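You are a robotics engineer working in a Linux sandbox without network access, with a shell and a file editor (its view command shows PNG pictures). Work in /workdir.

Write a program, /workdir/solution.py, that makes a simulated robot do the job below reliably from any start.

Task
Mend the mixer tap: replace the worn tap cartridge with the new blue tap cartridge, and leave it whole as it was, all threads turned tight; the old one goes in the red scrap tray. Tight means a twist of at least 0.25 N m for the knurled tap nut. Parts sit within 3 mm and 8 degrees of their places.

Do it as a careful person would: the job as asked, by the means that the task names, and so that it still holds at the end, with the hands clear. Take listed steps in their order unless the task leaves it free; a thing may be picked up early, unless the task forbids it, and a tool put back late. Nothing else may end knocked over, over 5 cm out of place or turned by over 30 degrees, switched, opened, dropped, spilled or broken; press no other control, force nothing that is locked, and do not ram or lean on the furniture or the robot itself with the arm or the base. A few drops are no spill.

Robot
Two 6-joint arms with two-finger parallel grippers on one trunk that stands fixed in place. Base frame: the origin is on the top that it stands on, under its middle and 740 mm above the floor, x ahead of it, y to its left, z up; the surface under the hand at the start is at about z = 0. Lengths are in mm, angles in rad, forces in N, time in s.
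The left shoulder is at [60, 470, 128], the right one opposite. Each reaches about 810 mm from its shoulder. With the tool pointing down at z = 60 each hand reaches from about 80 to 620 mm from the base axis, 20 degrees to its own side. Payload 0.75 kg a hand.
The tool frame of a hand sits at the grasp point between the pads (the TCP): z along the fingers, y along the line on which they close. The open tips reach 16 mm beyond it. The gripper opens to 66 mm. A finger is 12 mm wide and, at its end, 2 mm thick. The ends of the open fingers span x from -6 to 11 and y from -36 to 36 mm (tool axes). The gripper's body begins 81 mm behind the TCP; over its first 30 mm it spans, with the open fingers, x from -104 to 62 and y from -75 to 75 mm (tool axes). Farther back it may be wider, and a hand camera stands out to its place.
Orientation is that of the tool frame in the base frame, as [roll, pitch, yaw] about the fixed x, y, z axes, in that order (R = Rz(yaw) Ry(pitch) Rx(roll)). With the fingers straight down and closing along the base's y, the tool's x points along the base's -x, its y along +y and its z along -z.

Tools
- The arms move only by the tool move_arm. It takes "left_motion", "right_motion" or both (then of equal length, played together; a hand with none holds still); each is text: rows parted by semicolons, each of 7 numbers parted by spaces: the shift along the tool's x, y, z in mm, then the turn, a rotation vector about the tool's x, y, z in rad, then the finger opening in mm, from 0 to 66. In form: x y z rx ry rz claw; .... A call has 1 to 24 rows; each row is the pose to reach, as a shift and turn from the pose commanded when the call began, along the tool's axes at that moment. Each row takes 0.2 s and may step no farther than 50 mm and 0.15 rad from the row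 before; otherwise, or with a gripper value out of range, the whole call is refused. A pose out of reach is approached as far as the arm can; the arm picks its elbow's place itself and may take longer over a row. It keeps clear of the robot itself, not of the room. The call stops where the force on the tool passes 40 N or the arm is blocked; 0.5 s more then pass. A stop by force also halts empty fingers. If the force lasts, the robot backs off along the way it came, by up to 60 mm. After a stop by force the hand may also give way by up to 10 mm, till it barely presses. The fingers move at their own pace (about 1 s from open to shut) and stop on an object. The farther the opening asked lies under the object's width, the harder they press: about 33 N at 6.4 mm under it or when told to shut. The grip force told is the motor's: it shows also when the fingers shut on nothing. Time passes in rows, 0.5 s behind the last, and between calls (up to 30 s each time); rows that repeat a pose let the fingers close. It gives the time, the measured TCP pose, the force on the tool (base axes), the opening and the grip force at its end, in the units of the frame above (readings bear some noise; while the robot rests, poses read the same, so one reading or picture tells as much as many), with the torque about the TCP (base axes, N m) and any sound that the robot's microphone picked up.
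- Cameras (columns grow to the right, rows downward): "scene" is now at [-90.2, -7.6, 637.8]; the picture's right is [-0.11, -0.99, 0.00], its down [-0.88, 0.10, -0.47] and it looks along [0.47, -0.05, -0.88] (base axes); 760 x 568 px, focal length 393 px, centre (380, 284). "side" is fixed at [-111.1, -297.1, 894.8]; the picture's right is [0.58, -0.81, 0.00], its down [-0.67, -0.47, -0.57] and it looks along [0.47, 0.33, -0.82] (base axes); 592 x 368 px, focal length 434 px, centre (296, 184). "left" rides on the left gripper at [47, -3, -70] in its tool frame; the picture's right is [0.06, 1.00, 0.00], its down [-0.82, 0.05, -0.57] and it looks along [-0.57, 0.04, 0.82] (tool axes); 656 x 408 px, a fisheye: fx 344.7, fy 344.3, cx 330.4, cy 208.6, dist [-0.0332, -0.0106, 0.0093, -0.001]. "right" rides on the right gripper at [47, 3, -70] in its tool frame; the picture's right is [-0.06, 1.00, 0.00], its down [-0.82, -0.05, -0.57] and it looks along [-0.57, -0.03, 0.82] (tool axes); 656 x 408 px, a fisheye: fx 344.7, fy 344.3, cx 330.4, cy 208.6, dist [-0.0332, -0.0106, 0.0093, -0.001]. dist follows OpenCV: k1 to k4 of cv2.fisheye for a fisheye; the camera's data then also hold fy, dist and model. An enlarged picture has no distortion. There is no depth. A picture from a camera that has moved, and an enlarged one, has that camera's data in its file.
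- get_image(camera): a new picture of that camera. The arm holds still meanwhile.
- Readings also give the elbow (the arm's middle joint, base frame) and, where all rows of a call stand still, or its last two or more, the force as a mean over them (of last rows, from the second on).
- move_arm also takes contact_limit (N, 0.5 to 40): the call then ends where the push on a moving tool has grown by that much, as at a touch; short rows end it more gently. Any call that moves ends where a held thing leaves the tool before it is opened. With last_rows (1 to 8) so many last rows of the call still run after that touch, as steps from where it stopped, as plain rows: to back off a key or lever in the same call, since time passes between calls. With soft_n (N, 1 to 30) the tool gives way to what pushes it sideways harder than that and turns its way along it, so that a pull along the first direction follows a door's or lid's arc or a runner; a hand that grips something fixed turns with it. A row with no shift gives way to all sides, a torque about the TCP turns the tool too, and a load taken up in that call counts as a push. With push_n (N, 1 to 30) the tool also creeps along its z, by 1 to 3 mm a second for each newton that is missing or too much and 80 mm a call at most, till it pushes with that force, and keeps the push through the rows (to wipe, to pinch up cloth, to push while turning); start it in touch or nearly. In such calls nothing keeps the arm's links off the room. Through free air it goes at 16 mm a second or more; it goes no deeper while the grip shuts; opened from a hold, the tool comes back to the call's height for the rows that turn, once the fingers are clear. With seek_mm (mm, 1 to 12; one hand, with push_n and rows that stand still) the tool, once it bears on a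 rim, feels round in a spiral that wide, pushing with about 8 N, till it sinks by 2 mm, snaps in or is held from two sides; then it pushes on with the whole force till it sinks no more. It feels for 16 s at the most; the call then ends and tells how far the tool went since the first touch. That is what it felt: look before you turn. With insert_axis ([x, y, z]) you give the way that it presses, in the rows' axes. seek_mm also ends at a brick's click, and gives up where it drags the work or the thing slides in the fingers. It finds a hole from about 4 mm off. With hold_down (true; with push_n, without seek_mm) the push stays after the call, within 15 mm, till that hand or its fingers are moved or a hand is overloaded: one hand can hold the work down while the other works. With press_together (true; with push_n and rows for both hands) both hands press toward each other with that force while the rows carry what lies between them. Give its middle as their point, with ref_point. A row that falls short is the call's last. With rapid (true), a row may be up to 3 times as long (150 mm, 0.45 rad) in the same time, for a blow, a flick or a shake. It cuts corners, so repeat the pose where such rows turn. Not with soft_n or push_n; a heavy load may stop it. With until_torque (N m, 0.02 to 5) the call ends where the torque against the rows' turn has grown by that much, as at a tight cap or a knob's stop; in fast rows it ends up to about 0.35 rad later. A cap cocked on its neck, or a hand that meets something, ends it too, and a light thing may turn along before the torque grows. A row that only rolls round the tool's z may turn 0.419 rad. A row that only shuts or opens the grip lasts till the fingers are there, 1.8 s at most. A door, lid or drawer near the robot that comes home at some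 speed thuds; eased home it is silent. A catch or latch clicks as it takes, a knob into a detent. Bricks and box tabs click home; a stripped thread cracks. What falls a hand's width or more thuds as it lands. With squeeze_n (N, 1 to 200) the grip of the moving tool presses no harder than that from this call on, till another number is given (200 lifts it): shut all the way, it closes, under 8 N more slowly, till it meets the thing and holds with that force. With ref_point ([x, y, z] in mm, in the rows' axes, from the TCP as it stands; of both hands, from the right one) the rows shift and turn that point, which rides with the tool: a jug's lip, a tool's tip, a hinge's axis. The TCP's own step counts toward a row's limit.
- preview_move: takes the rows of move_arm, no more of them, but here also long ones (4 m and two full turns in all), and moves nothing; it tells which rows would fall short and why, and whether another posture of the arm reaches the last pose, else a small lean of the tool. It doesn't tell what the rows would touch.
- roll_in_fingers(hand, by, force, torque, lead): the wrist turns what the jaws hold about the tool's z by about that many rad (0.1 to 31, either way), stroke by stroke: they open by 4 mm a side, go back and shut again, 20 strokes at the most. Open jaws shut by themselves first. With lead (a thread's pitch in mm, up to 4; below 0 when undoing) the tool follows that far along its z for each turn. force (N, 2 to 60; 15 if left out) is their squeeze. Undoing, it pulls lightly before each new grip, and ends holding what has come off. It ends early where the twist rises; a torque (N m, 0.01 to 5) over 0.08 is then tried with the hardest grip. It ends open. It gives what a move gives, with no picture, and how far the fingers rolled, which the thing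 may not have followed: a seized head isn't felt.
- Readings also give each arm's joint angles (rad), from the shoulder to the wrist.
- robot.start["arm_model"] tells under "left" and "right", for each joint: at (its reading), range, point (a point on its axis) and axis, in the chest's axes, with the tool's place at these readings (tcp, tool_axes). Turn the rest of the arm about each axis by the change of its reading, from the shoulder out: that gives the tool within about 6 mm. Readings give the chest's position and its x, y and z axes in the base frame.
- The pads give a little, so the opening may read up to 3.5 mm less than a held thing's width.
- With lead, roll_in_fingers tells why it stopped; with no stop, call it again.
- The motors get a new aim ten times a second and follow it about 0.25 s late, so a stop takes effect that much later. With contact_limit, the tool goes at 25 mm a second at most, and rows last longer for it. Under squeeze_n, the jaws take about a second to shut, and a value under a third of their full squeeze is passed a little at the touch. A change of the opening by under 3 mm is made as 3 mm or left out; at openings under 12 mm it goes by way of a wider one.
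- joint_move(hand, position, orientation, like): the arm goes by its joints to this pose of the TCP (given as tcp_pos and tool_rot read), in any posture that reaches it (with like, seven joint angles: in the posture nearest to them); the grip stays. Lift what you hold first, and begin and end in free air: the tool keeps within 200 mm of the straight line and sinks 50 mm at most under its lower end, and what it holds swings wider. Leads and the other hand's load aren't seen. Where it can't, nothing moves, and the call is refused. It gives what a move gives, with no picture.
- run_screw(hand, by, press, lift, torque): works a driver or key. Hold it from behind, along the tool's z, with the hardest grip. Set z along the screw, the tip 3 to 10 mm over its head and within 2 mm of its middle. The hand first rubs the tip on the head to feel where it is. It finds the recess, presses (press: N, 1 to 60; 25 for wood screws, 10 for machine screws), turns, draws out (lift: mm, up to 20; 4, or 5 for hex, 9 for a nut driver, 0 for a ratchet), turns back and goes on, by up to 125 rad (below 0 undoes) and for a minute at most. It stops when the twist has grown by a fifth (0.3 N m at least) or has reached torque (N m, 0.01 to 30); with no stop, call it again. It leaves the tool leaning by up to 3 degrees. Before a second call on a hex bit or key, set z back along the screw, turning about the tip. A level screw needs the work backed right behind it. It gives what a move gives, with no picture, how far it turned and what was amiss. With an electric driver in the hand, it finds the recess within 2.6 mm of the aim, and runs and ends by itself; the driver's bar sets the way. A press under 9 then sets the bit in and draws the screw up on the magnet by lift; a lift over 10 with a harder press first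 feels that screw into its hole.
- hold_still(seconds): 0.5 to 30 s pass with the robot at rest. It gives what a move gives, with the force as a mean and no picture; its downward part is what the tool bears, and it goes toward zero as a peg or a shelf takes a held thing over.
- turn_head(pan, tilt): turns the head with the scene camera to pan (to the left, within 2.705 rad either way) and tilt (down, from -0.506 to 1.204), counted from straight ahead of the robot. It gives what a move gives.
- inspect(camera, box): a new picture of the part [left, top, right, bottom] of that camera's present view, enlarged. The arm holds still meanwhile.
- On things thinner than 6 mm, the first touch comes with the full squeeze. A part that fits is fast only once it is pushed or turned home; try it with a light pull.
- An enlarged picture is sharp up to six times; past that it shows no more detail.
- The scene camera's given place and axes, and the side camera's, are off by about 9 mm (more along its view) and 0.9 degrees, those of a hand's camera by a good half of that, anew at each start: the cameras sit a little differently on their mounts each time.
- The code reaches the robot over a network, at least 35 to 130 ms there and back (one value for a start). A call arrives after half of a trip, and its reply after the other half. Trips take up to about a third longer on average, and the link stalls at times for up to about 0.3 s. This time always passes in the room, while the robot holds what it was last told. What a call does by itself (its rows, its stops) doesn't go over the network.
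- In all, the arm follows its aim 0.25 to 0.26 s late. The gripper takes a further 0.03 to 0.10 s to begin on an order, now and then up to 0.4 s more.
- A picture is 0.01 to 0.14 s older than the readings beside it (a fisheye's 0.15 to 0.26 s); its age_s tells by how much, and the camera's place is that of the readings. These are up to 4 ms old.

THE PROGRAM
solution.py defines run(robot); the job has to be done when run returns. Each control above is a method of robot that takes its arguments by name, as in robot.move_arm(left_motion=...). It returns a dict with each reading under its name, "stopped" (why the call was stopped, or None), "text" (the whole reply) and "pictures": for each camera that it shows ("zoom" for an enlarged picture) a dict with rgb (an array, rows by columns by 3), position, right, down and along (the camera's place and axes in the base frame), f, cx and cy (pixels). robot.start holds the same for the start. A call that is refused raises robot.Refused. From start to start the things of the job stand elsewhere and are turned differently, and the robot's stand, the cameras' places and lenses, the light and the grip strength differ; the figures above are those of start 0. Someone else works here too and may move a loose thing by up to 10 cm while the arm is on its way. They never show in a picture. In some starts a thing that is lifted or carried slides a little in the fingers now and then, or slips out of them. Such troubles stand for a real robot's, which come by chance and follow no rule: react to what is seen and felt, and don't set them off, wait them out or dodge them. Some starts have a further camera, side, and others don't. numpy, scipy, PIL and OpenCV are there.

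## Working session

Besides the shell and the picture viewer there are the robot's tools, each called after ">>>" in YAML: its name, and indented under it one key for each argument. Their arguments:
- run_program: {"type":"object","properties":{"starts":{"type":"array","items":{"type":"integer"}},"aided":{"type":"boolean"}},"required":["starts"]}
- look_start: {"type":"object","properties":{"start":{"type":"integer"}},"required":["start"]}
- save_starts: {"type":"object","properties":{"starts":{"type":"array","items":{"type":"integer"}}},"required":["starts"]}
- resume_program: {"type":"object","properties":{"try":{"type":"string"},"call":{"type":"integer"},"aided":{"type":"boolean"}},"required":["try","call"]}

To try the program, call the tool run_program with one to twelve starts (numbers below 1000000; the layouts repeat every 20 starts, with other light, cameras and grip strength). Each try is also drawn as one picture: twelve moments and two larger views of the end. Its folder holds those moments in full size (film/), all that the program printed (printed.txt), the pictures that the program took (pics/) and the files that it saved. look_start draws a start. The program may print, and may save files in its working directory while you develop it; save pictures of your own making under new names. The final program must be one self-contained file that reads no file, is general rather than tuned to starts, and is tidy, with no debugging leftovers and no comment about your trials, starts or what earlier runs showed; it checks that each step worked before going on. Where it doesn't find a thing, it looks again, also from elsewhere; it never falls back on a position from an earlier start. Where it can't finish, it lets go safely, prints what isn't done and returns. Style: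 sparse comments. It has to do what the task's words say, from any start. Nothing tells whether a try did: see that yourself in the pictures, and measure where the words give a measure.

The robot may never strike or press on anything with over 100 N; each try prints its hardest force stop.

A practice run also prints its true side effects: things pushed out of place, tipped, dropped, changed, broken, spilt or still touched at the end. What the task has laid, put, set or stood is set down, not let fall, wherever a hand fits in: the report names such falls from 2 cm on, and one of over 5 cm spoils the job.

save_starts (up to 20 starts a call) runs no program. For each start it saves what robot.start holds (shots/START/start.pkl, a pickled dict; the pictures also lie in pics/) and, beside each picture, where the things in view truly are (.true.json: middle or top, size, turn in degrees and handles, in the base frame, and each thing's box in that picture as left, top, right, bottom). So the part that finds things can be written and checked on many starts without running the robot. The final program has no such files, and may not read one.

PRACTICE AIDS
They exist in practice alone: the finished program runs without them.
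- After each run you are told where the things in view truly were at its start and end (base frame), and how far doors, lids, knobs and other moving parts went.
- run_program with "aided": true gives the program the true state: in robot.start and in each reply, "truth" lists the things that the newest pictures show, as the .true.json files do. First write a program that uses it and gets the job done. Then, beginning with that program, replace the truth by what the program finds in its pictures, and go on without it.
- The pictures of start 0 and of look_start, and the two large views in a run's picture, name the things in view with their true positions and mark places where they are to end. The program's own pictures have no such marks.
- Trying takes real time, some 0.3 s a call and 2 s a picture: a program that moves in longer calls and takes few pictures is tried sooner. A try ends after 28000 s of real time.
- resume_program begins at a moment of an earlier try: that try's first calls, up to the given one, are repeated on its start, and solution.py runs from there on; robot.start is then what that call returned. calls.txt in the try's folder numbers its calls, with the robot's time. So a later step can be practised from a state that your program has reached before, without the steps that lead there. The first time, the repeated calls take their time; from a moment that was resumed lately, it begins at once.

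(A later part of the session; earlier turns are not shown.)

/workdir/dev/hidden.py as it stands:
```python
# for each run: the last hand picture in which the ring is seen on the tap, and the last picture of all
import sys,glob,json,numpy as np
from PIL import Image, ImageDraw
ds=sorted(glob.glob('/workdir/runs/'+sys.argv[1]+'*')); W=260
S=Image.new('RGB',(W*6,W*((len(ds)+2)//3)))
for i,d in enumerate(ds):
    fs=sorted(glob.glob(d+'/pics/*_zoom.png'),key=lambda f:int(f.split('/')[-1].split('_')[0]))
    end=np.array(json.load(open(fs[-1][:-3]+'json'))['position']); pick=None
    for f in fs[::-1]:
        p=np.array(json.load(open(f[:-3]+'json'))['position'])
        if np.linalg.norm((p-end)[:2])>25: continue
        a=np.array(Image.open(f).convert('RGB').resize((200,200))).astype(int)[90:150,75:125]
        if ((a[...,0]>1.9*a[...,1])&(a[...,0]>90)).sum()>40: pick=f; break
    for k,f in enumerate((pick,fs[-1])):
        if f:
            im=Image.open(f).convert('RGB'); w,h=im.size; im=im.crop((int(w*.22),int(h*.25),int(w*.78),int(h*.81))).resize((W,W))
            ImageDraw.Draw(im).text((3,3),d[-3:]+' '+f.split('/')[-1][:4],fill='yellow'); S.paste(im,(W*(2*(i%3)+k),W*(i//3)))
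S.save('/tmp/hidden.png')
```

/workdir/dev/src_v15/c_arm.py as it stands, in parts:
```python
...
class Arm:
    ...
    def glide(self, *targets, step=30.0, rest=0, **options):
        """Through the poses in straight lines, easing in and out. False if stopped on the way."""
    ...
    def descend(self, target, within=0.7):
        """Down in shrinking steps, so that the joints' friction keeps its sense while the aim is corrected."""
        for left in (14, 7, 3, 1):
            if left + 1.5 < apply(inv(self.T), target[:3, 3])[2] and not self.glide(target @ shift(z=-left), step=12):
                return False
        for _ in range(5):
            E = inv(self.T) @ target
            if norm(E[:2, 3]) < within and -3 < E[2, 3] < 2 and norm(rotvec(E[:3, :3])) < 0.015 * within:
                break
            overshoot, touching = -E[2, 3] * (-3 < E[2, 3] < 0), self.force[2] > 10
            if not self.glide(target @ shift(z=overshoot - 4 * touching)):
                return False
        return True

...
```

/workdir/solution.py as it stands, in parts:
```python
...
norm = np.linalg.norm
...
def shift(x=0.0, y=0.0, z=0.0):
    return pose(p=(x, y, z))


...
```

```bash
cd /workdir && cat src/f_*.py
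```

```text
# ---------------------------------------------------------------- the table from the head

CELL = 4.0
TABLE = np.stack(np.meshgrid(np.arange(-100, 700, CELL), np.arange(-700, 700, CELL), [0.0], indexing="ij"), -1)[:, :, 0]


def from_above(view, colour, z=0.0):
    uv = view.project(TABLE + z * UP)
    return sample(view.mask(colour), uv) * view.shows(uv)


def cell(points):
    return (points[..., 1::-1] - TABLE[0, 0, 1::-1]) / CELL


def look_up(chart, points):
    return sample(chart, cell(points).reshape(1, -1, 2)).reshape(points.shape[:-1])


def blobs(view, mask, z, least, most):
    _, _, stats, middles = cv2.connectedComponentsWithStats(mask.astype(np.uint8))
    places = view.on_plane(middles[1:], z)
    depth = apply(inv(view.T), places)[:, 2]
    area = stats[1:, cv2.CC_STAT_AREA] * depth ** 3 / view.f ** 2 / norm(places - view.T[:3, 3], axis=1)
    return list(places[(area > least) & (area < most) & (depth > 0)])


def cleaned(mask, size):
    return cv2.morphologyEx(mask.astype(np.uint8), cv2.MORPH_OPEN, np.ones((size, size)))


def guess_board(view):
    """The board's pose, up to quarter turns, where wood lies inside its outline and mat outside."""
    wood, mat = (cv2.GaussianBlur(from_above(view, colour, BOARD[2]), (0, 0), 1) for colour in ("wood", "mat"))
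    places = TABLE[cv2.dilate(wood, np.ones((15, 15))) > 0.8][:, None]
    P, _, N = board_outline(np.zeros(3), 10)
    best = (0.3, None)
    for yaw in np.radians(np.arange(-45, 45, 5)) if len(places) else ():
        inner, outer = (cell(places + (P + s * N) @ turn(yaw * UP).T) for s in (-7, 12))
        score = (sample(wood, inner) * sample(mat, outer)).mean(1)
        if score.max() > best[0]:
            best = (score.max(), upright(places[score.argmax(), 0], yaw))
    return best[1]


def changes(view, before):
    uv = view.within(before)
    mat, was_mat = view.mask("mat") > 0, sample(before.mask("mat"), uv) > 0.5
    d = cv2.GaussianBlur(view.log - sample(before.log, uv), (0, 0), 1)
    return (abs(d - np.median(d[mat & was_mat], 0)).max(-1) > 0.13) & before.shows(uv) & (was_mat | ~mat)


def distance(free):
    return CELL * cv2.distanceTransform(free.astype(np.uint8), cv2.DIST_L2, 5)


def from_mat(view):
    return distance(cv2.medianBlur(from_above(view, "mat", 20), 3) < 0.5)


def from_leaflet(view):
    bright = sample(view.light, view.project(TABLE)) > 0.7 * np.median(view.light[view.mask("mat") > 0])
    paper = cv2.blur(from_above(view, "grey") * bright, (21, 21)) > 0.47
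    return distance(cleaned(cleaned(~paper, 25) == 0, 21) == 0)


def from_box(points, X, low, high):
    local = apply(inv(X), points)
    return norm(local - np.clip(local, low, high), axis=-1)


def hand_points(opening, slim=False):
    """Points on the fingers, the camera and the gripper's body, in the tool frame."""
    fingers = [[x, side * (opening / 2 + y), 16 - t] for t in np.linspace(0, 97, 20) for side in (-1, 1)
               for x in np.linspace(-1.6 - 0.167 * t, 8.7 + 0.249 * t, 3) for y in (0, 2 + 0.284 * t)]
    camera = block((35, 70, 3), (-22, 22, 4), (-62, -81, 2))
    rail = block((-38, 38, 5), (-75, 75, 8), (-81, -121, 3))
    bracket = block((-104, 62, 9), (-25, 25, 3), (-100, -160, 4))
    envelope = block((-104, 62, 9), (-75, 75, 8), (-81, -141, 3))
    return np.vstack([fingers, camera, *([rail, bracket] if slim else [envelope])])
```

```bash
cd /workdir && sed -n 265,405p src/g_job.py
```

```text
        rest = part.sides[side].frame
        fingers = (rest @ inv(self.hold))[:3, 2]
        for lean in (0.78, 0.65, 0.5, 0.35):
            excess = max(0, np.arccos(-fingers[2].clip(-1, 1)) - lean)
            frame = part.shape.resting(pose(turn(excess * unit(np.cross(UP, fingers) + 1e-9))) @ rest).frame
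            if apply(frame @ inv(self.hold), hand_points(66))[:, 2].min() > -2:
                break
        return frame

    def spot_costs(self, part, arms):
        view = self.scene()
        things = sum(from_above(view, colour) for colour in ("blue", "red", "warm")) > 0.5
        free = (self.bare & ~things) | (from_above(view, "mat") > 0.5)
        room = distance(cv2.medianBlur(free.astype(np.uint8), 3))
        for X, low, high in self.obstacles(part):
            room = np.minimum(room, from_box(TABLE, X, low - 200 * UP, high + 200 * UP))
        away, tail = norm(TABLE - self.tap[:3, 3], axis=-1), room
        if part is self.lever:
            tail = np.min([sample(room, cell(TABLE - x * self.tap[:3, 0])) + x / 4 for x in (0, 35, 70)], 0)
        short = lambda value, least: np.maximum(0, least - value)
        cost = 0.6 * away + 1.2 * short(away, 170) + 2 * short(tail, 65) + 20 * short(tail, 42)
        cost += short(self.leaflet, 145) + 20 * short(self.leaflet, 110)
        cost += short(TABLE[..., 0], 100) + 20 * short(norm(TABLE, axis=-1), 140)
        for arm in arms:
            reach = norm((TABLE - arm.shoulder)[..., :2], axis=-1)
            cost += 2 * short(-reach, -420) + 20 * short(-reach, -540) + short(reach, 270) + 20 * short(reach, 220)
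        return room, cost

    def free_spot(self, part, side, arms):
        """Where the held part can rest on that side with room for the hand, now and when it is taken up again."""
        room, cost = self.spot_costs(part, arms)
        grasp = self.stance(part, side) @ inv(self.hold)
        for index in np.argsort(cost, axis=None)[:4000:8]:
            for yaw in (0, 1, -1, 2, -2, 3, -3, 4)[:8 if side or grasp[2, 2] > -0.8 else 1]:
                X = upright(TABLE.reshape(-1, 3)[index], heading(self.tap) + yaw * np.pi / 4)
                if look_up(room, apply(X, part.sides[side].points)).min() > 12 \
                        and self.room(shift(z=4) @ X @ grasp, 66 if side else part.opening, part) > 14 \
                        and all(arms[0].posture(shift(z=z) @ X @ grasp) is not None for z in (0, 70)) \
                        and any(way.side == part.after[side] for way in self.ways(part, X, side, arms[-1:])):
                    say("   spot", show(X), cost.flat[index])
                    return X
        raise Trouble(f"there is no room for the {part.name}")

    # ------------------------------------------------------------ moving

    def travel(self, arm, goal):
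        points = np.vstack([hand_points(arm.claw)] + ([apply(self.hold, arm.load.shape.points)] if arm.load else []))
        for margin in (0, 40):
            path = arm.line(goal)
            for T in path:
                P = apply(T, points)
                floor = LEAFLET + 24 - 8 * np.maximum(0, look_up(self.leaflet, P) - 15)
                floor = np.maximum(floor, 46 if arm.load else 105)
                for X, low, high in self.boxes(arm.load):
                    aside = from_box(P, X, low - 999 * UP, high + 999 * UP)
                    floor = np.maximum(floor, X[2, 3] + high[2] + 24 - 2 * np.maximum(0, aside - 30))
                wrist = apply(T, [0, 0, -200]) - arm.shoulder
                highest = np.sqrt(max(0, 585 ** 2 - wrist[:2] @ wrist[:2])) - wrist[2]
                T[2, 3] += min(max(0, (floor + margin - P[:, 2]).max()), highest)
            if arm.glide(*(arm.eased(path) if len(path) > 2 else []), goal, rest=1) or norm(gap(arm.T, goal)[:3]) < 12:
                return
            say("! travel", arm.reply["text"][-200:])
            done = np.argmin([norm(gap(arm.T, T) * [1, 1, 1, 80, 80, 80]) for T in path])
            arm.glide(*list(arm.eased(path[:max(1, done)]))[::-1], rest=1)
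        raise Trouble(f"the {arm.side} arm was stopped on its way")

    @staticmethod
    def lookout(arm):
        return downward([280, np.sign(arm.shoulder[1]) * 410, 300])

    def park(self, arm):
        if norm(gap(arm.T, self.lookout(arm))[:3]) > 100:
            self.travel(arm, self.lookout(arm))

    def grip(self, arm, part, grasp):
        """Asks the fingers no farther shut than their full force needs."""
        width = part.width(grasp)
        arm.fingers(width - 10 if width > 22 else 0, 1)
        self.hold, arm.held = inv(grasp), arm.width
        arm.load = part if max(2.5, width - 5) < arm.width < width + 6.5 else None
        return arm.load is not None

    @staticmethod
    def let_go(arm, opening, lift):
        before, arm.load = arm.T, None
        arm.fingers(opening, 1)
        arm.glide(before @ shift(z=-lift), step=12, rest=1)

    # ------------------------------------------------------------ on the table

    def ways(self, part, spot, side, arms, cramped=False):
        """The ways to pick the part up that leave room for the hand and suit the joints, the best first."""
        options, turns = [], np.arange(-5, 7) * np.pi / 6 if part.spins(side) else [0]
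        offsets = [(0, 0, 0)] + [(-4, 0, 0), (4, 0, 0)] * cramped
        for (cost, grasp, after), offset in itertools.product(part.grasps(side), offsets):
            grasp = grasp @ shift(*offset)
            width = part.width(inv(part.sides[side].frame) @ grasp)
            for angle, opening in itertools.product(turns, {gape(width), min(66, width + 10)}):
                X = spot @ spin(angle)
                room = self.room(X @ grasp, opening, part, cramped)
                if room > 1:
                    tried = sum(norm(gap(X @ grasp, other) * [1, 1, 1, 60, 60, 60]) < 25 for other in self.misses)
                    tight = 3 * max(0, 7 - room) + (width - opening) / 8
                    total = cost + norm(offset) + abs(angle) / 2 + 15 * tried + tight
                    options += [(total + 8 * i, Way(arm, X, grasp, opening, after)) for i, arm in enumerate(arms)]
        for _, way in sorted(options, key=lambda option: option[0]):
            if all(way.arm.posture(way.spot @ way.grasp @ shift(z=-height)) is not None for height in (0, 85)):
                yield way

    def line_up(self, part, way):
        """Brings the fingers round the part, looking three times on the way. False if it is not as expected."""
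        arm, X, grasp = way.arm, way.spot, way.grasp
        clear = np.clip(apply(inv(grasp), part.sides[part.side].points)[:, 2].min(), -45, 0) - 16
        for height, reach in ((clear - 40, 24), (clear - 6, 7), (0, 3)):
            goal = X @ grasp @ shift(z=height)
            keyed = reach > 10 and part is self.new and not part.side and grasp[2, 2] < -0.99
            if keyed:
                goal = goal @ shift(x=-20) @ pitch(0.35)
            if reach > 10:
                self.travel(arm, goal)
                arm.settle(goal, 4, 2)
            elif not arm.descend(goal, 2 if height else 1):
                return False
            view = arm.picture(WIDE)
            seen = self.on_table(arm, view, part, X, reach)
            if seen is None and (reach > 10 or not part.side and grasp[2, 2] < -0.95):
                return False
            X = X if seen is None else seen
            if keyed and (angle := lug_angle(view, X)):
                part.lay(upright([*X[:2, 3], way.spot[2, 3]], heading(X) + angle), 0)
                return False
        return arm.descend(X @ grasp, 1)

    def pick_up(self, part, way):
        arm, shape = way.arm, part.sides[part.side]
        part.spot, arm.claw = None, way.opening
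        self.misses.append(way.spot @ way.grasp)
        if not (self.line_up(part, way) and self.grip(arm, part, inv(shape.frame) @ way.grasp)):
            self.let_go(arm, way.opening, 40)
            return False
        self.misses = []
```

```bash
cd /workdir && cat src/e_parts.py && cat dev/chk.py && ls runs | tail -30
```

```text
NUT = Shape([(21.5, 0), (24.9, 0), (24.9, 26.2), (23.85, 27.3), (9.9, 27.3), (9.9, 24), (21.5, 24)])
RING = Shape([(10.3, 0), (14.9, 0), (14.9, 8.9), (14.4, 9.4), (10.3, 9.4)])
DOME = Shape([(26, 0), (28, 0), (28, 58.1), (25, 61.2), (8, 61.2), (8, 59), (26, 59)])
CARTRIDGE = Shape([(0, 0), (15.5, 0), (15.5, 39), (14.5, 40), (9, 40), (9, 53.2), (8, 54.2), (0, 54.2)],
                  [(-3.9, 3.9, 54.2, 80.3), (3.9, 3.9, 54.2, 80.3), (-19.3, 3.2, 16, 34.7), (-15, 3.2, 16, 34.7)])
LEVER = Shape([], [(-15.5, 15.1, 0, 19.4), (15.5, 15.1, 0, 19.4), (-83.3, 11.4, 15, 19.4), (-15.5, 14.9, 14, 19.4),
                   (-14.8, 14, 19.4, 20.5), (14.4, 14, 19.4, 20.5),
                   (-82.2, 10.3, 19.4, 20.5), (-16.2, 13.8, 19.4, 20.5)],
              [(2.5, 0, 4, 21.2), (2.5, 0, -4, 21.2)], 4.4 * np.array([(1, 1, 0), (1, -1, 0), (-1, -1, 0), (-1, 1, 0)]))
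WHOLE_TAP = Shape([], [(-83.3, 11.4, 182, 187), (15.5, 15.1, 181, 187), (-124, 16, 75, 85.4), (-28, 16, 70, 85.4)])
FINGERTIPS = shift(-3.5, 0, -9)


def lug_angle(view, X):
    """By which quarter turn the pose of a cartridge that is seen from above misses its lug."""
    lug = np.array([[x, y, z] for x in (-18.5, -17.5) for y in (-2, 0, 2) for z in (18, 26, 34)])
    body = CARTRIDGE.lines[norm(CARTRIDGE.lines[:, :2], axis=1) < 15.6, :3]
    outline = cv2.convexHull(view.project(apply(X, body * [1.05, 1.05, 1])).astype(np.float32))
    scores = []
    for quarter in range(4):
        uv = view.project(apply(X @ spin(quarter * np.pi / 2), lug))
        clear = np.array([cv2.pointPolygonTest(outline, (u, v), False) < 0 for u, v in uv]) & view.shows(uv)
        scores.append((sample(view.mask("blue"), uv[None])[0, clear].sum() + 0.4) / (clear.sum() + 1))
    say("lug", np.array(scores))
    return np.argmax(scores) * np.pi / 2


class Part:
    """seat: its height on the tap; entry: how far above that it first meets a tight place; push: what seats it;
    grip: the point by which it is held when upright; waists: the same when tipped, the best first;
    sides: the ways in which it can rest, each with the side to turn it onto next."""

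    def __init__(self, name, shape, colour, seat, entry, push, grip, waists, sides):
        self.name, self.shape, self.colour = name, shape, colour
        self.seat, self.entry, self.push, self.waists = seat, entry, push, waists
        self.sides, self.after = [shape.resting(tipped) for tipped, _ in sides], [after for _, after in sides]
        self.grasp = downward(grip)
        self.opening = gape(self.width(self.grasp))
        self.round = not len(shape.bars)
        self.spot, self.side, self.last = None, 0, None

    def lay(self, X, side):
        self.spot, self.side, self.last = X, side, X[:3, 3]

    def spins(self, side):
        """Whether it looks the same however it is turned when it rests on that side."""
        return self.round and side != 1

    def width(self, grasp):
        pads = block((0, 7, 3), (-33, 33, 133), (-8, 15, 7))
        return 2 * abs(pads[self.shape.contains(apply(grasp, pads)), 1]).max(initial=0)

    def grasps(self, side):
        """The ways to hold it as it rests: cost, the tool's pose on its spot, and the side to put it down on."""
        frame = self.sides[side].frame
        if not side:
            quarters = (0,) if self.round else (0, 2) if self.shape is LEVER else (0, 1, -1, 2)
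            for lean, quarter in itertools.product((0, 0.3, -0.3, 0.55, -0.55, 0.75, -0.75), quarters):
                cost = 10 * abs(lean) + abs(quarter) + 3 * bool(lean or quarter)
                yaw = quarter * np.pi / 2
                yield cost, frame @ spin(yaw) @ self.grasp @ pitch(lean), 0
                if self.shape is LEVER:
                    yield cost + 12, frame @ downward(self.waists[1] + 9 * UP, yaw) @ pitch(lean), 0
                elif self.shape is CARTRIDGE and abs(lean) > 0.5:
                    for eighth in (0, np.pi / 4):
                        yield cost + 12, frame @ downward(32 * UP, yaw + eighth) @ pitch(lean) @ FINGERTIPS, 0
            return
        onward = frame[:3, :3] @ self.sides[self.after[side]].frame[2, :3]
        for rank, waist in enumerate(self.waists):
            above = downward(apply(frame, waist), np.arctan2(onward[1], onward[0]))
            for lean, yaw in itertools.product((0, 0.3, -0.3, 0.55, -0.55, 0.72, 0.8, -0.8), (0, np.pi)):
                grasp = above @ pitch(lean) @ spin(yaw) @ FINGERTIPS
                if lean > 0.7 and not rank:
                    yield 8 - 10 * lean, grasp, self.after[side]
                else:
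                    yield 20 + 10 * abs(lean) + 3 * rank, grasp, side


def gape(width):
    return min(66, max(30, width + 16))


def parts():
    axial = lambda *heights: [z * UP for z in heights]
    two = [(np.eye(4), 0), (pitch(np.pi / 2), 0)]
    three = two + [(pitch(np.pi), 1)]
    five = [(pitch(-0.2), 0)] + three[1:] + [(bank(side * np.pi / 2) @ spin(side * 0.054), 1) for side in (-1, 1)]
    worn, new = (Part(name, CARTRIDGE, colour, 100, 28, 12, (2.5, 0, 73), axial(26, 8, 47, 68), two)
                 for name, colour in (("worn cartridge", "wood"), ("blue cartridge", "blue")))
    nut = Part("nut", NUT, "warm", 117, 13, 6, (0.5, 0, 20), axial(14), three)
    ring = Part("ring", RING, "red", 144, 10.5, 4, (2, 0, 17), axial(5), two)
    dome = Part("dome", DOME, "grey", 100, 44, 5, (2, 0, 48), axial(33, 12, 52), three)
    lever = Part("lever", LEVER, "grey", 167, 13.5, 18, (2, 0, 17), [(0, 0, 10), (-40, 0, 17.5), (-76, 0, 17.5)], five)
    return worn, nut, ring, dome, lever, new


import re,sys,glob
for d in sorted(glob.glob('/workdir/runs/'+sys.argv[1]+'*')):
    L=open(d+'/log.txt').read()
    last=lambda p:(re.findall(p,L) or ['-'])[-1]
    snd=re.findall(r'heard: (\w+)',L)
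    tw=last(r'twists \[(.*?)\]').split()[-2:]
    print(d[-7:],'drops',L.count('! DROP'),'rec',L.count('RECOVER'),'stuck',L.count('! stuck'),'notfast',L.count('NOT FAST'),[s for s in snd if s!='thud'][-1:],tw,'|',
      *[last(r'SEATED %s .*TRUE (.*)'%n).replace('foot=','f').replace('tilt=','t').replace('yaw=','y')+' |' for n in ('nut','ring','lever')])
048_start133
048_start134
048_start135
048_start136
048_start137
049_start127
050_start300
050_start301
050_start302
050_start303
050_start304
050_start305
050_start306
050_start307
050_start308
050_start309
051_start303
051_start305
052_start310
052_start311
052_start312
052_start313
052_start314
052_start315
052_start316
052_start317
052_start318
052_start319
052_start323
052_start325
```

```bash
cd /workdir && python - <<'E'
p='src/c_arm.py'
s=open(p).read()
old='''            if not self.glide(target @ shift(z=overshoot - 4 * touching)):
                return False
'''
new='''            if norm(self.force[:2]) > 16 or not self.glide(target @ shift(z=overshoot - 4 * touching)):
                return False
'''
assert s.count(old)==1
open(p,'w').write(s.replace(old,new))
E
cat dev/build.sh; bash dev/build.sh; wc -l solution.py
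```

```text
#!/bin/bash
# dev/build.sh [RUN CALL]
cd /workdir
( cat src/[a-y]_*.py dev/spy.py; if [ -n "$1" ]; then echo "REPLAY = ('$1', $2)"; else echo "REPLAY = None"; fi; echo "DROPS = ${DROPS:-None}"; cat dev/main.py ) > solution.py
python -m py_compile solution.py
1690 solution.py
```

>>> run_program:
  starts: [305,325,330,331,332,333,334,335,336,337,338,339]

```text
start 305: the program ran to its end; ended at 680 s after 521 calls; force stops 0; side effects: none; picture: runs/053_start305/film.png
truly, at the start (base frame, mm): blue tap cartridge middle [127.0, -115.0, 40.0], turned 137.0 degrees; chrome dome middle [250.0, -150.0, 131.0], turned -90.0 degrees; mixer lever middle [216.0, -150.0, 178.0], turned -90.0 degrees; red scrap tray top [220.0, 180.0, 4.0], turned -90.0 degrees; mixer tap leaflet middle [474.0, -280.0, 133.0], turned -100.0 degrees; red scrap tray middle [220.0, 180.0, 13.0], turned -90.0 degrees
truly, at the end (base frame, mm): blue tap cartridge middle [248.0, -150.0, 140.0], turned -89.0 degrees; chrome dome middle [250.0, -149.0, 131.0], turned -89.0 degrees; mixer lever middle [216.0, -150.0, 178.0], turned -90.0 degrees; worn tap cartridge middle [216.0, 196.0, 44.0], turned -90.0 degrees; red scrap tray top [220.0, 180.0, 4.0], turned -90.0 degrees; mixer tap leaflet middle [474.0, -280.0, 133.0], turned -100.0 degrees; red scrap tray middle [220.0, 180.0, 13.0], turned -90.0 degrees
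The tap is mended and the worn cartridge is in the tray.
calls 521

start 325: the program ran to its end; ended at 597 s after 503 calls; force stops 0; side effects: none; picture: runs/053_start325/film.png
truly, at the start (base frame, mm): blue tap cartridge middle [127.0, -115.0, 40.0], turned 137.0 degrees; chrome dome middle [250.0, -150.0, 131.0], turned -90.0 degrees; mixer lever middle [216.0, -150.0, 178.0], turned -90.0 degrees; red scrap tray top [220.0, 180.0, 4.0], turned -90.0 degrees; mixer tap leaflet middle [474.0, -280.0, 133.0], turned -100.0 degrees; red scrap tray middle [220.0, 180.0, 13.0], turned -90.0 degrees
truly, at the end (base frame, mm): blue tap cartridge middle [248.0, -150.0, 140.0], turned -90.0 degrees; chrome dome middle [250.0, -150.0, 131.0], turned -89.0 degrees; mixer lever middle [216.0, -150.0, 178.0], turned -89.0 degrees; worn tap cartridge middle [211.0, 197.0, 44.0], turned -90.0 degrees; red scrap tray top [220.0, 180.0, 4.0], turned -90.0 degrees; mixer tap leaflet middle [474.0, -280.0, 133.0], turned -100.0 degrees; red scrap tray middle [220.0, 180.0, 13.0], turned -90.0 degrees
The tap is mended and the worn cartridge is in the tray.
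calls 503

start 330: the program ran to its end; ended at 604 s after 466 calls; force stops 0; side effects: none; picture: runs/053_start330/film.png
truly, at the start (base frame, mm): blue tap cartridge middle [117.0, -248.0, 40.0], turned 154.0 degrees; chrome dome middle [200.0, -100.0, 131.0], turned -90.0 degrees; mixer lever middle [165.0, -100.0, 178.0], turned -90.0 degrees; red scrap tray top [170.0, 230.0, 4.0], turned -90.0 degrees; mixer tap leaflet middle [422.0, -60.0, 133.0], turned -100.0 degrees; red scrap tray middle [170.0, 230.0, 13.0], turned -90.0 degrees
truly, at the end (base frame, mm): blue tap cartridge middle [198.0, -100.0, 140.0], turned -89.0 degrees; chrome dome middle [200.0, -100.0, 131.0], turned -90.0 degrees; mixer lever middle [166.0, -100.0, 178.0], turned -90.0 degrees; worn tap cartridge middle [160.0, 239.0, 44.0], turned -90.0 degrees; red scrap tray top [170.0, 230.0, 4.0], turned -90.0 degrees; red scrap tray middle [170.0, 230.0, 13.0], turned -90.0 degrees; mixer tap leaflet middle [422.0, -60.0, 133.0], turned -100.0 degrees
The tap is mended and the worn cartridge is in the tray.
calls 466

start 331: the program ran to its end; ended at 576 s after 462 calls; force stops 0; side effects: none; picture: runs/053_start331/film.png
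truly, at the start (base frame, mm): blue tap cartridge middle [324.0, -282.0, 40.0], turned 14.0 degrees; chrome dome middle [250.0, -50.0, 131.0], turned -90.0 degrees; mixer lever middle [215.0, -50.0, 178.0], turned -90.0 degrees; red scrap tray top [220.0, 280.0, 4.0], turned -90.0 degrees; mixer tap leaflet middle [529.0, 25.0, 133.0], turned -83.0 degrees; red scrap tray middle [220.0, 280.0, 13.0], turned -90.0 degrees
truly, at the end (base frame, mm): blue tap cartridge middle [248.0, -50.0, 140.0], turned -90.0 degrees; chrome dome middle [249.0, -50.0, 131.0], turned -90.0 degrees; mixer lever middle [216.0, -50.0, 178.0], turned -90.0 degrees; worn tap cartridge middle [206.0, 293.0, 44.0], turned -91.0 degrees; red scrap tray top [220.0, 280.0, 4.0], turned -90.0 degrees; red scrap tray middle [220.0, 280.0, 13.0], turned -90.0 degrees
The tap is mended and the worn cartridge is in the tray.
calls 462

start 332: the program ran to its end; ended at 636 s after 515 calls; force stops 0; side effects: none; picture: runs/053_start332/film.png
truly, at the start (base frame, mm): blue tap cartridge middle [252.0, -271.0, 40.0], turned 23.0 degrees; chrome dome middle [250.0, -50.0, 131.0], turned -90.0 degrees; mixer lever middle [216.0, -50.0, 178.0], turned -90.0 degrees; red scrap tray top [220.0, 280.0, 4.0], turned -90.0 degrees; mixer tap leaflet middle [521.0, 1.0, 133.0], turned -101.0 degrees; red scrap tray middle [220.0, 280.0, 13.0], turned -90.0 degrees
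truly, at the end (base frame, mm): blue tap cartridge middle [248.0, -49.0, 140.0], turned -90.0 degrees; chrome dome middle [249.0, -49.0, 131.0], turned -90.0 degrees; mixer lever middle [216.0, -50.0, 178.0], turned -90.0 degrees; worn tap cartridge middle [211.0, 293.0, 44.0], turned 90.0 degrees; red scrap tray top [220.0, 280.0, 4.0], turned -90.0 degrees; red scrap tray middle [220.0, 280.0, 13.0], turned -90.0 degrees
The tap is mended and the worn cartridge is in the tray.
calls 515

start 333: the program ran to its end; ended at 587 s after 476 calls; force stops 0; side effects: none; picture: runs/053_start333/film.png
truly, at the start (base frame, mm): blue tap cartridge middle [237.0, -238.0, 40.0], turned 34.0 degrees; chrome dome middle [200.0, -100.0, 131.0], turned -90.0 degrees; mixer lever middle [166.0, -100.0, 178.0], turned -90.0 degrees; red scrap tray top [170.0, 230.0, 4.0], turned -90.0 degrees; mixer tap leaflet middle [440.0, 20.0, 133.0], turned -96.0 degrees; red scrap tray middle [170.0, 230.0, 13.0], turned -90.0 degrees
truly, at the end (base frame, mm): blue tap cartridge middle [198.0, -100.0, 140.0], turned -90.0 degrees; chrome dome middle [200.0, -100.0, 131.0], turned -89.0 degrees; mixer lever middle [166.0, -100.0, 178.0], turned -90.0 degrees; worn tap cartridge middle [155.0, 245.0, 44.0], turned -90.0 degrees; red scrap tray top [170.0, 230.0, 4.0], turned -90.0 degrees; red scrap tray middle [170.0, 230.0, 13.0], turned -90.0 degrees
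The tap is mended and the worn cartridge is in the tray.
calls 476

start 334: the program ran to its end; ended at 592 s after 495 calls; force stops 0; side effects: none; picture: runs/053_start334/film.png
truly, at the start (base frame, mm): blue tap cartridge middle [196.0, -172.0, 40.0], turned 154.0 degrees; chrome dome middle [350.0, -150.0, 131.0], turned -90.0 degrees; mixer lever middle [316.0, -150.0, 178.0], turned -90.0 degrees; red scrap tray top [320.0, 180.0, 4.0], turned -90.0 degrees; mixer tap leaflet middle [571.0, -245.0, 133.0], turned -88.0 degrees; red scrap tray middle [320.0, 180.0, 13.0], turned -90.0 degrees
truly, at the end (base frame, mm): blue tap cartridge middle [348.0, -150.0, 140.0], turned -89.0 degrees; chrome dome middle [351.0, -150.0, 131.0], turned -89.0 degrees; mixer lever middle [316.0, -150.0, 178.0], turned -90.0 degrees; worn tap cartridge middle [305.0, 182.0, 44.0], turned -90.0 degrees; red scrap tray top [320.0, 180.0, 4.0], turned -90.0 degrees; red scrap tray middle [320.0, 180.0, 13.0], turned -90.0 degrees; mixer tap leaflet middle [571.0, -245.0, 133.0], turned -88.0 degrees
The tap is mended and the worn cartridge is in the tray.
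calls 495

start 335: the program ran to its end; ended at 573 s after 482 calls; force stops 0; side effects: none; picture: runs/053_start335/film.png
truly, at the start (base frame, mm): blue tap cartridge middle [188.0, -230.0, 40.0], turned 60.0 degrees; chrome dome middle [200.0, -100.0, 131.0], turned -90.0 degrees; mixer lever middle [166.0, -100.0, 178.0], turned -90.0 degrees; red scrap tray top [170.0, 230.0, 4.0], turned -90.0 degrees; mixer tap leaflet middle [466.0, -139.0, 133.0], turned -98.0 degrees; red scrap tray middle [170.0, 230.0, 13.0], turned -90.0 degrees
truly, at the end (base frame, mm): blue tap cartridge middle [198.0, -100.0, 140.0], turned -90.0 degrees; chrome dome middle [200.0, -100.0, 131.0], turned -90.0 degrees; mixer lever middle [166.0, -100.0, 178.0], turned -90.0 degrees; worn tap cartridge middle [152.0, 242.0, 44.0], turned -90.0 degrees; red scrap tray top [170.0, 230.0, 4.0], turned -90.0 degrees; red scrap tray middle [170.0, 230.0, 13.0], turned -90.0 degrees; mixer tap leaflet middle [466.0, -139.0, 133.0], turned -98.0 degrees
The tap is mended and the worn cartridge is in the tray.
calls 482

start 336: the program ran to its end; ended at 595 s after 475 calls; force stops 0; side effects: none; picture: runs/053_start336/film.png
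truly, at the start (base frame, mm): blue tap cartridge middle [110.0, -289.0, 40.0], turned -81.0 degrees; chrome dome middle [250.0, -50.0, 131.0], turned -90.0 degrees; mixer lever middle [216.0, -50.0, 178.0], turned -90.0 degrees; red scrap tray top [220.0, 280.0, 4.0], turned -90.0 degrees; mixer tap leaflet middle [470.0, -55.0, 133.0], turned -108.0 degrees; red scrap tray middle [220.0, 280.0, 13.0], turned -90.0 degrees
truly, at the end (base frame, mm): blue tap cartridge middle [248.0, -49.0, 140.0], turned -89.0 degrees; chrome dome middle [250.0, -50.0, 131.0], turned -90.0 degrees; mixer lever middle [216.0, -50.0, 178.0], turned -90.0 degrees; worn tap cartridge middle [206.0, 290.0, 44.0], turned -89.0 degrees; red scrap tray top [220.0, 280.0, 4.0], turned -90.0 degrees; red scrap tray middle [220.0, 280.0, 13.0], turned -90.0 degrees
The tap is mended and the worn cartridge is in the tray.
calls 475

start 337: the program ran to its end; ended at 591 s after 450 calls; force stops 0; side effects: none; picture: runs/053_start337/film.png
truly, at the start (base frame, mm): blue tap cartridge middle [221.0, -261.0, 40.0], turned -63.0 degrees; chrome dome middle [250.0, -50.0, 131.0], turned -90.0 degrees; mixer lever middle [216.0, -50.0, 178.0], turned -90.0 degrees; red scrap tray top [220.0, 280.0, 4.0], turned -90.0 degrees; mixer tap leaflet middle [483.0, -84.0, 133.0], turned -70.0 degrees; red scrap tray middle [220.0, 280.0, 13.0], turned -90.0 degrees
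truly, at the end (base frame, mm): blue tap cartridge middle [248.0, -50.0, 140.0], turned -90.0 degrees; chrome dome middle [249.0, -50.0, 131.0], turned -90.0 degrees; mixer lever middle [216.0, -50.0, 178.0], turned -90.0 degrees; worn tap cartridge middle [215.0, 288.0, 44.0], turned -89.0 degrees; red scrap tray top [220.0, 280.0, 4.0], turned -90.0 degrees; red scrap tray middle [220.0, 280.0, 13.0], turned -90.0 degrees; mixer tap leaflet middle [483.0, -84.0, 133.0], turned -70.0 degrees
The tap is mended and the worn cartridge is in the tray.
calls 450

start 338: the program ran to its end; ended at 622 s after 505 calls; force stops 0; side effects: none; picture: runs/053_start338/film.png
truly, at the start (base frame, mm): blue tap cartridge middle [243.0, -249.0, 40.0], turned 22.0 degrees; chrome dome middle [250.0, -50.0, 131.0], turned -90.0 degrees; mixer lever middle [216.0, -50.0, 178.0], turned -90.0 degrees; red scrap tray top [220.0, 280.0, 4.0], turned -90.0 degrees; mixer tap leaflet middle [548.0, -74.0, 133.0], turned -87.0 degrees; red scrap tray middle [220.0, 280.0, 13.0], turned -90.0 degrees
truly, at the end (base frame, mm): blue tap cartridge middle [248.0, -49.0, 140.0], turned -90.0 degrees; chrome dome middle [250.0, -49.0, 131.0], turned -90.0 degrees; mixer lever middle [216.0, -50.0, 178.0], turned -89.0 degrees; worn tap cartridge middle [214.0, 294.0, 44.0], turned -90.0 degrees; red scrap tray top [220.0, 280.0, 4.0], turned -90.0 degrees; red scrap tray middle [220.0, 280.0, 13.0], turned -90.0 degrees
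The tap is mended and the worn cartridge is in the tray.
calls 505

start 339: the program ran to its end; ended at 638 s after 518 calls; force stops 0; side effects: none; picture: runs/053_start339/film.png
truly, at the start (base frame, mm): blue tap cartridge middle [186.0, -234.0, 40.0], turned 33.0 degrees; chrome dome middle [250.0, -50.0, 131.0], turned -90.0 degrees; mixer lever middle [215.0, -50.0, 178.0], turned -90.0 degrees; red scrap tray top [220.0, 280.0, 4.0], turned -90.0 degrees; mixer tap leaflet middle [503.0, -92.0, 133.0], turned -84.0 degrees; red scrap tray middle [220.0, 280.0, 13.0], turned -90.0 degrees
truly, at the end (base frame, mm): blue tap cartridge middle [248.0, -50.0, 140.0], turned -89.0 degrees; chrome dome middle [250.0, -50.0, 131.0], turned -90.0 degrees; mixer lever middle [215.0, -50.0, 178.0], turned -90.0 degrees; worn tap cartridge middle [210.0, 291.0, 44.0], turned -90.0 degrees; red scrap tray top [220.0, 280.0, 4.0], turned -90.0 degrees; red scrap tray middle [220.0, 280.0, 13.0], turned -90.0 degrees; mixer tap leaflet middle [503.0, -92.0, 133.0], turned -84.0 degrees
The tap is mended and the worn cartridge is in the tray.
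calls 518
```

```bash
cd /workdir && python dev/chk.py 053 && grep -h "RECOVER\|^.*! " runs/053_*/log.txt | head -30; python dev/hidden.py 053
```

```text
tart305 drops 0 rec 0 stuck 0 notfast 0 ['snap'] ['0.41', '0.47'] | - | - | - |
tart325 drops 0 rec 0 stuck 0 notfast 0 ['snap'] ['0.42', '0.46'] | - | - | - |
tart330 drops 0 rec 0 stuck 1 notfast 0 ['snap'] ['0.28', '0.47'] | - | - | - |
tart331 drops 0 rec 0 stuck 0 notfast 0 ['snap'] ['0.38', '0.5'] | - | - | - |
tart332 drops 0 rec 0 stuck 0 notfast 0 ['snap'] ['0.43', '0.52'] | - | - | - |
tart333 drops 0 rec 0 stuck 0 notfast 0 ['snap'] ['0.36', '0.5'] | - | - | - |
tart334 drops 0 rec 0 stuck 0 notfast 0 ['snap'] ['0.26', '0.55'] | - | - | - |
tart335 drops 0 rec 0 stuck 1 notfast 0 ['snap'] ['0.34', '0.45'] | - | - | - |
tart336 drops 0 rec 0 stuck 0 notfast 0 ['snap'] ['0.44', '0.49'] | - | - | - |
tart337 drops 0 rec 0 stuck 0 notfast 0 ['snap'] ['0.43', '0.5'] | - | - | - |
tart338 drops 0 rec 0 stuck 2 notfast 0 ['snap'] ['0.42', '0.49'] | - | - | - |
tart339 drops 0 rec 0 stuck 3 notfast 0 ['snap'] ['0.4', '0.49'] | - | - | - |
! stuck [0.4 0.9 8.1 | -3.5 -0.6 -0.3]
! stuck [0.4 0.7 7.4 | -0.2 -0.6 -0.2]
! stuck [0.7 3.4 9.6 | -0.4 -0.8 0.2]
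! stuck [1.2 -0.2 10.4 | -2.5 -3.2 -0.6]
! stuck [1.3 3.4 22.4 | -0.9 -2.3 0.3]
! stuck [2.3 3.4 9.6 | -0.9 -1.2 -0.1]
! stuck [1.2 2.6 12.5 | -0.7 -2.1 -0.2]
```

```bash
cd /workdir && for s in 339 338; do echo == $s; grep -n "PUT ON\|stuck\|lined up\|sunk\|pressed\|in hand" runs/053_start$s/log.txt | sed -n '/PUT ON/,$p' | cut -c1-220; done
```

```text
== 339
285:PUT ON blue cartridge
309:   in hand blue cartridge [0.6 -0.4 0.3 | -0.0 0.3 -0.4] 0.67 at [-73.6 -188.3 21.3 | 1.6 1.1 122.5]  [0.67]
313:   in hand blue cartridge [0.5 -0.5 0.3 | 0.1 0.4 -0.3] 0.65 at [1.5 -0.1 159.6 | -0.1 -0.4 -0.0]  [0.65]
321:   in hand blue cartridge [0.2 -0.4 -0.8 | 0.8 0.3 -0.3] 0.67 at [-1.0 1.1 136.0 | 0.7 0.1 -0.0]  [0.67]
328:   lined up [-0.6 0.1 29.6 | 0.1 -0.2 0.4]
331:   pressed [1.4 3.3 22.4 | -1.0 -2.2 0.7] [ 0.1  0.7 13.8]
334:   in hand blue cartridge [0.1 -0.3 -0.5 | 0.8 0.2 -0.5] 0.67 at [1.3 3.4 122.4 | -0.9 -2.3 0.3]  [0.67]
335:! stuck [1.3 3.4 22.4 | -0.9 -2.3 0.3]
339:   in hand blue cartridge [0.1 0.2 -0.7 | 0.9 -0.3 -0.6] 0.68 at [-0.9 -2.1 131.5 | 0.5 0.1 -0.1]  [0.68]
347:   in hand blue cartridge [0.1 0.3 -0.8 | 1.0 -0.3 -0.5] 0.69 at [-0.3 -2.1 129.6 | 0.6 0.6 0.4]  [0.69]
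353:   lined up [-0.8 -0.3 35.3 | 0.1 -0.3 0.3]
357:   sunk [1.4 1.0 20.0 | -0.4 -0.7 0.2] [-1.9 -5.8  0.7]
360:   pressed [1.8 0.4 -2.6 | -0.1 0.5 0.1] [ 0.1 -0.6 13.5]
363:   in hand blue cartridge [-0.3 -0.3 -0.1 | 1.0 0.2 -0.4] 0.57 at [1.1 0.1 98.7 | -0.0 1.1 0.2]  [0.57]
372:PUT ON nut
396:   in hand nut [-0.3 -0.3 1.6 | -0.2 0.3 -0.0] 0.88 at [-149.2 -202.5 23.9 | 0.1 1.1 -0.7]  [0.88]
400:   in hand nut [-0.3 -0.4 1.6 | -0.3 0.3 -0.0] 0.78 at [-1.5 1.4 210.1 | 0.0 -0.3 0.3]  [0.78]
415:   in hand nut [-0.5 -0.3 1.6 | -0.0 0.4 -0.0] 0.71 at [0.5 0.6 138.3 | -0.1 -0.2 -0.2]  [0.71]
417:   lined up [0.3 0.4 16.1 | 0.1 0.2 -0.2]
420:   pressed [0.2 -0.1 3.8 | 0.1 0.2 -0.3] [0.9 1.7 9.9]
423:   in hand nut [-0.6 -0.3 1.7 | 0.3 0.1 -0.0] 0.67 at [0.1 0.0 121.0 | 0.4 0.0 -0.3]  [0.67]
466:PUT ON ring
489:   in hand ring [0.7 -0.1 -0.3 | -0.4 0.1 -0.0] 0.74 at [29.4 -269.2 20.1 | 0.9 0.7 0.2]  [0.74]
493:   in hand ring [0.5 -0.2 0.0 | 0.4 0.1 -0.0] 0.77 at [0.8 -0.4 210.3 | -0.3 0.0 0.2]  [0.77]
505:   in hand ring [0.4 -0.2 -0.1 | 0.4 0.1 -0.0] 0.83 at [0.3 0.8 163.6 | 0.0 -0.3 0.0]  [0.83]
512:   lined up [0.5 -0.1 14.3 | -0.5 -0.0 -0.1]
515:   pressed [2.1 3.5 10.0 | -1.1 -1.2 0.0] [0.  1.2 7.5]
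518:   in hand ring [0.3 -0.2 0.1 | 0.5 0.1 -0.0] 0.81 at [2.3 3.4 153.6 | -0.9 -1.2 -0.1]  [0.81]
519:! stuck [2.3 3.4 9.6 | -0.9 -1.2 -0.1]
523:   in hand ring [0.3 -0.2 0.0 | 0.6 0.2 -0.0] 0.82 at [-1.2 -2.3 163.2 | 0.2 0.6 0.3]  [0.82]
527:   in hand ring [0.3 -0.2 -0.0 | 0.5 0.2 -0.0] 0.86 at [-0.7 -1.1 162.8 | 0.1 0.5 0.2]  [0.86]
535:   lined up [1.0 1.9 13.3 | -0.2 -0.3 -0.0]
538:   sunk [1.6 3.1 9.4 | -0.8 -1.6 0.0] [2.5 6.1 7.3]
541:   pressed [0.1 0.2 -0.2 | -1.0 -2.1 0.4] [-1.3 -4.5  5.1]
544:   in hand ring [0.5 -0.2 -0.1 | -0.0 0.1 -0.0] 0.76 at [1.1 0.7 143.8 | -1.6 -2.5 0.2]  [0.76]
553:PUT ON dome
576:   in hand dome [0.6 -0.3 1.1 | -0.2 0.2 -0.0] 0.58 at [23.7 -169.4 19.7 | 1.6 1.2 -0.4]  [0.58]
580:   in hand dome [-0.0 0.2 -12.4 | 1.2 -0.4 -0.1] 0.7 at [-3.1 -1.0 199.0 | 0.4 -1.4 0.5]  [0.25, 0.7]
598:   in hand dome [0.1 0.3 -12.4 | 1.1 -0.5 -0.1] 0.67 at [0.3 0.9 150.1 | -0.4 -0.2 0.2]  [0.67]
601:   lined up [-0.1 -0.2 47.4 | 0.3 -0.2 -0.1]
606:   pressed [-0.3 -0.0 -0.0 | -0.1 -1.0 0.1] [2.2 3.1 5.9]
609:   in hand dome [0.2 0.4 -12.5 | 1.0 -0.6 -0.1] 0.66 at [-0.0 0.4 100.3 | -0.2 -1.1 -0.0]  [0.66]
618:PUT ON lever
639:   in hand lever [0.1 0.3 0.8 | -2.2 -0.3 1.4] 0.51 at [-126.3 -117.8 26.4 | -14.1 1.4 1.5]  [0.51, 0.34, 0.46]
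643:   in hand lever [-0.9 0.0 0.2 | 0.4 -0.3 0.8] 0.65 at [-1.8 -1.3 209.8 | 3.0 -0.8 -0.8]  [0.65]
651:   in hand lever [-0.9 -0.0 0.2 | 0.1 -0.1 0.7] 0.61 at [-0.3 0.1 186.7 | -0.4 0.1 -0.1]  [0.61]
657:   lined up [0.2 0.3 17.7 | 0.1 -0.1 -0.2]
660:   pressed [1.0 2.8 12.2 | -0.8 -2.2 -0.2] [-0.4 -0.4 20.2]
663:   in hand lever [-0.8 -0.1 0.1 | 0.2 -0.0 0.7] 0.63 at [1.2 2.6 179.5 | -0.7 -2.1 -0.2]  [0.63]
664:! stuck [1.2 2.6 12.5 | -0.7 -2.1 -0.2]
668:   in hand lever [-0.9 0.1 0.2 | 0.3 -0.0 0.8] 0.61 at [0.3 -0.4 177.0 | 0.9 1.5 0.2]  [0.61]
673:   in hand lever [-0.8 0.1 0.1 | 0.1 -0.0 0.8] 0.58 at [0.0 -0.1 184.1 | -0.0 0.7 -0.3]  [0.58]
677:   lined up [0.2 -0.5 15.8 | -0.1 -0.2 -0.0]
681:   sunk [0.3 -0.2 0.3 | -0.4 -1.2 0.1] [1.1 6.4 5.3]
684:   pressed [0.4 0.1 -1.9 | -1.2 -3.0 0.2] [-0.3  1.4 19.2]
687:   in hand lever [-0.5 0.1 0.1 | 1.2 0.4 0.7] 0.47 at [1.0 0.1 166.0 | -0.1 -2.7 0.1]  [0.47, 0.47, 0.45]
== 338
279:PUT ON blue cartridge
304:   in hand blue cartridge [1.1 -0.1 1.8 | -0.4 0.1 0.2] 0.73 at [-8.2 -203.8 22.8 | 0.8 0.8 112.2]  [0.73]
308:   in hand blue cartridge [1.0 -0.1 1.9 | -0.3 0.0 -0.3] 0.71 at [3.8 0.0 160.3 | -0.5 -0.5 -0.7]  [0.71]
315:   in hand blue cartridge [0.8 -0.1 1.5 | 0.1 0.0 -0.5] 0.71 at [-1.6 0.0 132.7 | 0.8 0.5 -0.1]  [0.71]
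321:   lined up [-0.9 -0.6 32.1 | 0.0 -0.2 0.1]
325:   pressed [1.4 2.8 -0.7 | -0.7 -2.0 -0.0] [-2.1 -5.2 10.4]
328:   in hand blue cartridge [0.2 -1.4 1.6 | 0.7 1.1 -0.0] 0.64 at [1.1 1.2 99.3 | -0.2 -0.8 0.3]  [0.64]
337:PUT ON nut
360:   in hand nut [-0.2 -0.1 1.0 | -0.1 0.2 -0.0] 0.85 at [-87.7 -227.7 23.0 | 0.4 1.1 -0.7]  [0.85]
364:   in hand nut [-0.2 -0.1 1.0 | -0.1 0.3 -0.0] 0.8 at [-0.2 0.6 208.4 | -0.2 -0.2 0.3]  [0.8]
378:   in hand nut [-0.3 -0.1 0.9 | -0.0 0.3 -0.0] 0.73 at [-0.3 -0.1 137.0 | -0.0 0.1 0.1]  [0.73]
381:   lined up [-0.6 0.1 14.9 | 0.0 0.1 0.2]
384:   pressed [0.1 0.2 4.8 | -0.1 -0.4 0.2] [-0.7 -0.5 10.1]
387:   in hand nut [-0.2 -0.1 1.0 | 0.1 0.5 0.0] 0.63 at [0.1 0.2 121.3 | 0.1 -0.1 0.2]  [0.63]
432:PUT ON ring
455:   in hand ring [1.0 -0.0 -1.3 | -0.3 0.1 -0.0] 0.86 at [66.9 -294.3 19.6 | 1.4 0.8 -0.1]  [0.86]
459:   in hand ring [1.1 -0.1 -1.3 | -0.0 0.3 -0.0] 0.8 at [1.9 -3.1 208.9 | -0.9 0.0 0.1]  [0.8]
474:   in hand ring [1.0 -0.1 -1.3 | -0.0 0.4 -0.0] 0.89 at [0.9 -1.0 162.8 | -0.4 -0.0 -0.2]  [0.89]
481:   lined up [-0.3 -0.2 13.3 | 0.1 -0.1 0.1]
484:   pressed [1.0 2.8 9.2 | -0.3 -1.0 -0.0] [ 0.  -0.1 15.1]
487:   in hand ring [0.9 -0.1 -1.1 | -0.1 0.6 -0.0] 0.85 at [0.7 3.4 153.6 | -0.4 -0.8 0.2]  [0.85]
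488:! stuck [0.7 3.4 9.6 | -0.4 -0.8 0.2]
492:   in hand ring [0.9 -0.1 -1.1 | -0.1 0.7 -0.0] 0.84 at [-1.7 -1.5 155.6 | 0.2 0.8 0.2]  [0.84]
496:   in hand ring [1.0 -0.1 -1.2 | 0.0 0.7 -0.0] 0.88 at [-0.5 -0.2 161.2 | 0.1 0.5 0.0]  [0.88]
503:   lined up [0.3 1.7 15.0 | -0.2 -0.7 0.1]
508:   sunk [0.2 1.0 -0.1 | -0.5 -1.7 -0.1] [0.9 1.4 7.4]
510:   pressed [0.2 1.0 -0.1 | -0.5 -1.7 -0.1] [1.8 1.1 7.3]
513:   in hand ring [0.9 -0.2 -1.1 | 0.1 0.8 -0.0] 0.73 at [0.5 1.1 143.9 | -0.5 -1.6 -0.2]  [0.73]
522:PUT ON dome
544:   in hand dome [0.8 -0.1 0.2 | -0.1 0.1 -0.0] 0.7 at [62.8 -151.5 17.0 | 1.4 1.3 0.4]  [0.7]
548:   in hand dome [0.8 -0.2 0.2 | -0.1 0.1 -0.0] 0.79 at [-0.8 -2.5 213.6 | -1.2 -0.8 0.0]  [0.79]
564:   in hand dome [0.8 -0.0 0.2 | -0.2 -0.0 -0.0] 0.7 at [0.5 0.2 151.8 | 0.2 -0.2 0.0]  [0.7]
572:   lined up [-1.3 -1.4 46.4 | 0.2 0.5 0.1]
577:   pressed [-0.1 1.1 0.3 | -0.3 -0.6 0.3] [1.5 1.9 8. ]
580:   in hand dome [1.0 -0.1 0.1 | -0.3 0.1 -0.0] 0.69 at [0.5 1.2 100.3 | -0.5 -0.5 0.1]  [0.69]
589:PUT ON lever
615:   in hand lever [-0.5 -0.0 1.7 | -3.2 -0.2 0.3] 0.52 at [-93.0 -143.2 24.7 | -14.2 1.9 0.4]  [0.52]
619:   in hand lever [0.8 0.2 -0.9 | -0.2 -0.4 0.7] 0.6 at [0.9 -3.1 210.7 | 3.3 -1.3 0.6]  [0.6]
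626:   in hand lever [0.9 0.3 -1.2 | -0.1 -0.6 0.7] 0.63 at [0.7 0.1 188.4 | 0.2 0.3 -0.3]  [0.63]
631:   lined up [0.1 -0.3 14.6 | 0.1 0.1 0.1]
634:   pressed [0.3 -0.0 10.8 | -1.3 -3.2 -0.2] [-0.2  1.3 20.8]
637:   in hand lever [1.5 0.1 -1.6 | -1.2 -0.6 0.3] 0.58 at [1.2 -0.2 177.4 | -2.5 -3.2 -0.6]  [0.58]
638:! stuck [1.2 -0.2 10.4 | -2.5 -3.2 -0.6]
642:   in hand lever [0.7 -0.4 -0.1 | 1.4 -0.4 0.1] 0.66 at [-1.1 -2.8 179.3 | 3.1 2.3 -0.2]  [0.66]
647:   in hand lever [-1.5 -0.7 0.7 | -2.4 -0.1 -0.6] 0.61 at [-1.3 -0.2 187.8 | -4.1 -0.2 -1.1]  [0.61]
655:   lined up [-0.4 -1.5 15.6 | 0.2 0.5 0.2]
659:   sunk [0.8 -0.5 0.4 | -0.0 0.1 0.1] [1.4 2.9 8. ]
661:   pressed [0.5 -0.9 -1.0 | -0.4 -0.8 0.1] [ 0.9  0.3 19. ]
664:   in hand lever [-1.1 -0.6 0.4 | -1.9 0.5 -0.4] 0.61 at [0.7 -0.7 166.5 | -0.0 -0.2 0.3]  [0.61]
```

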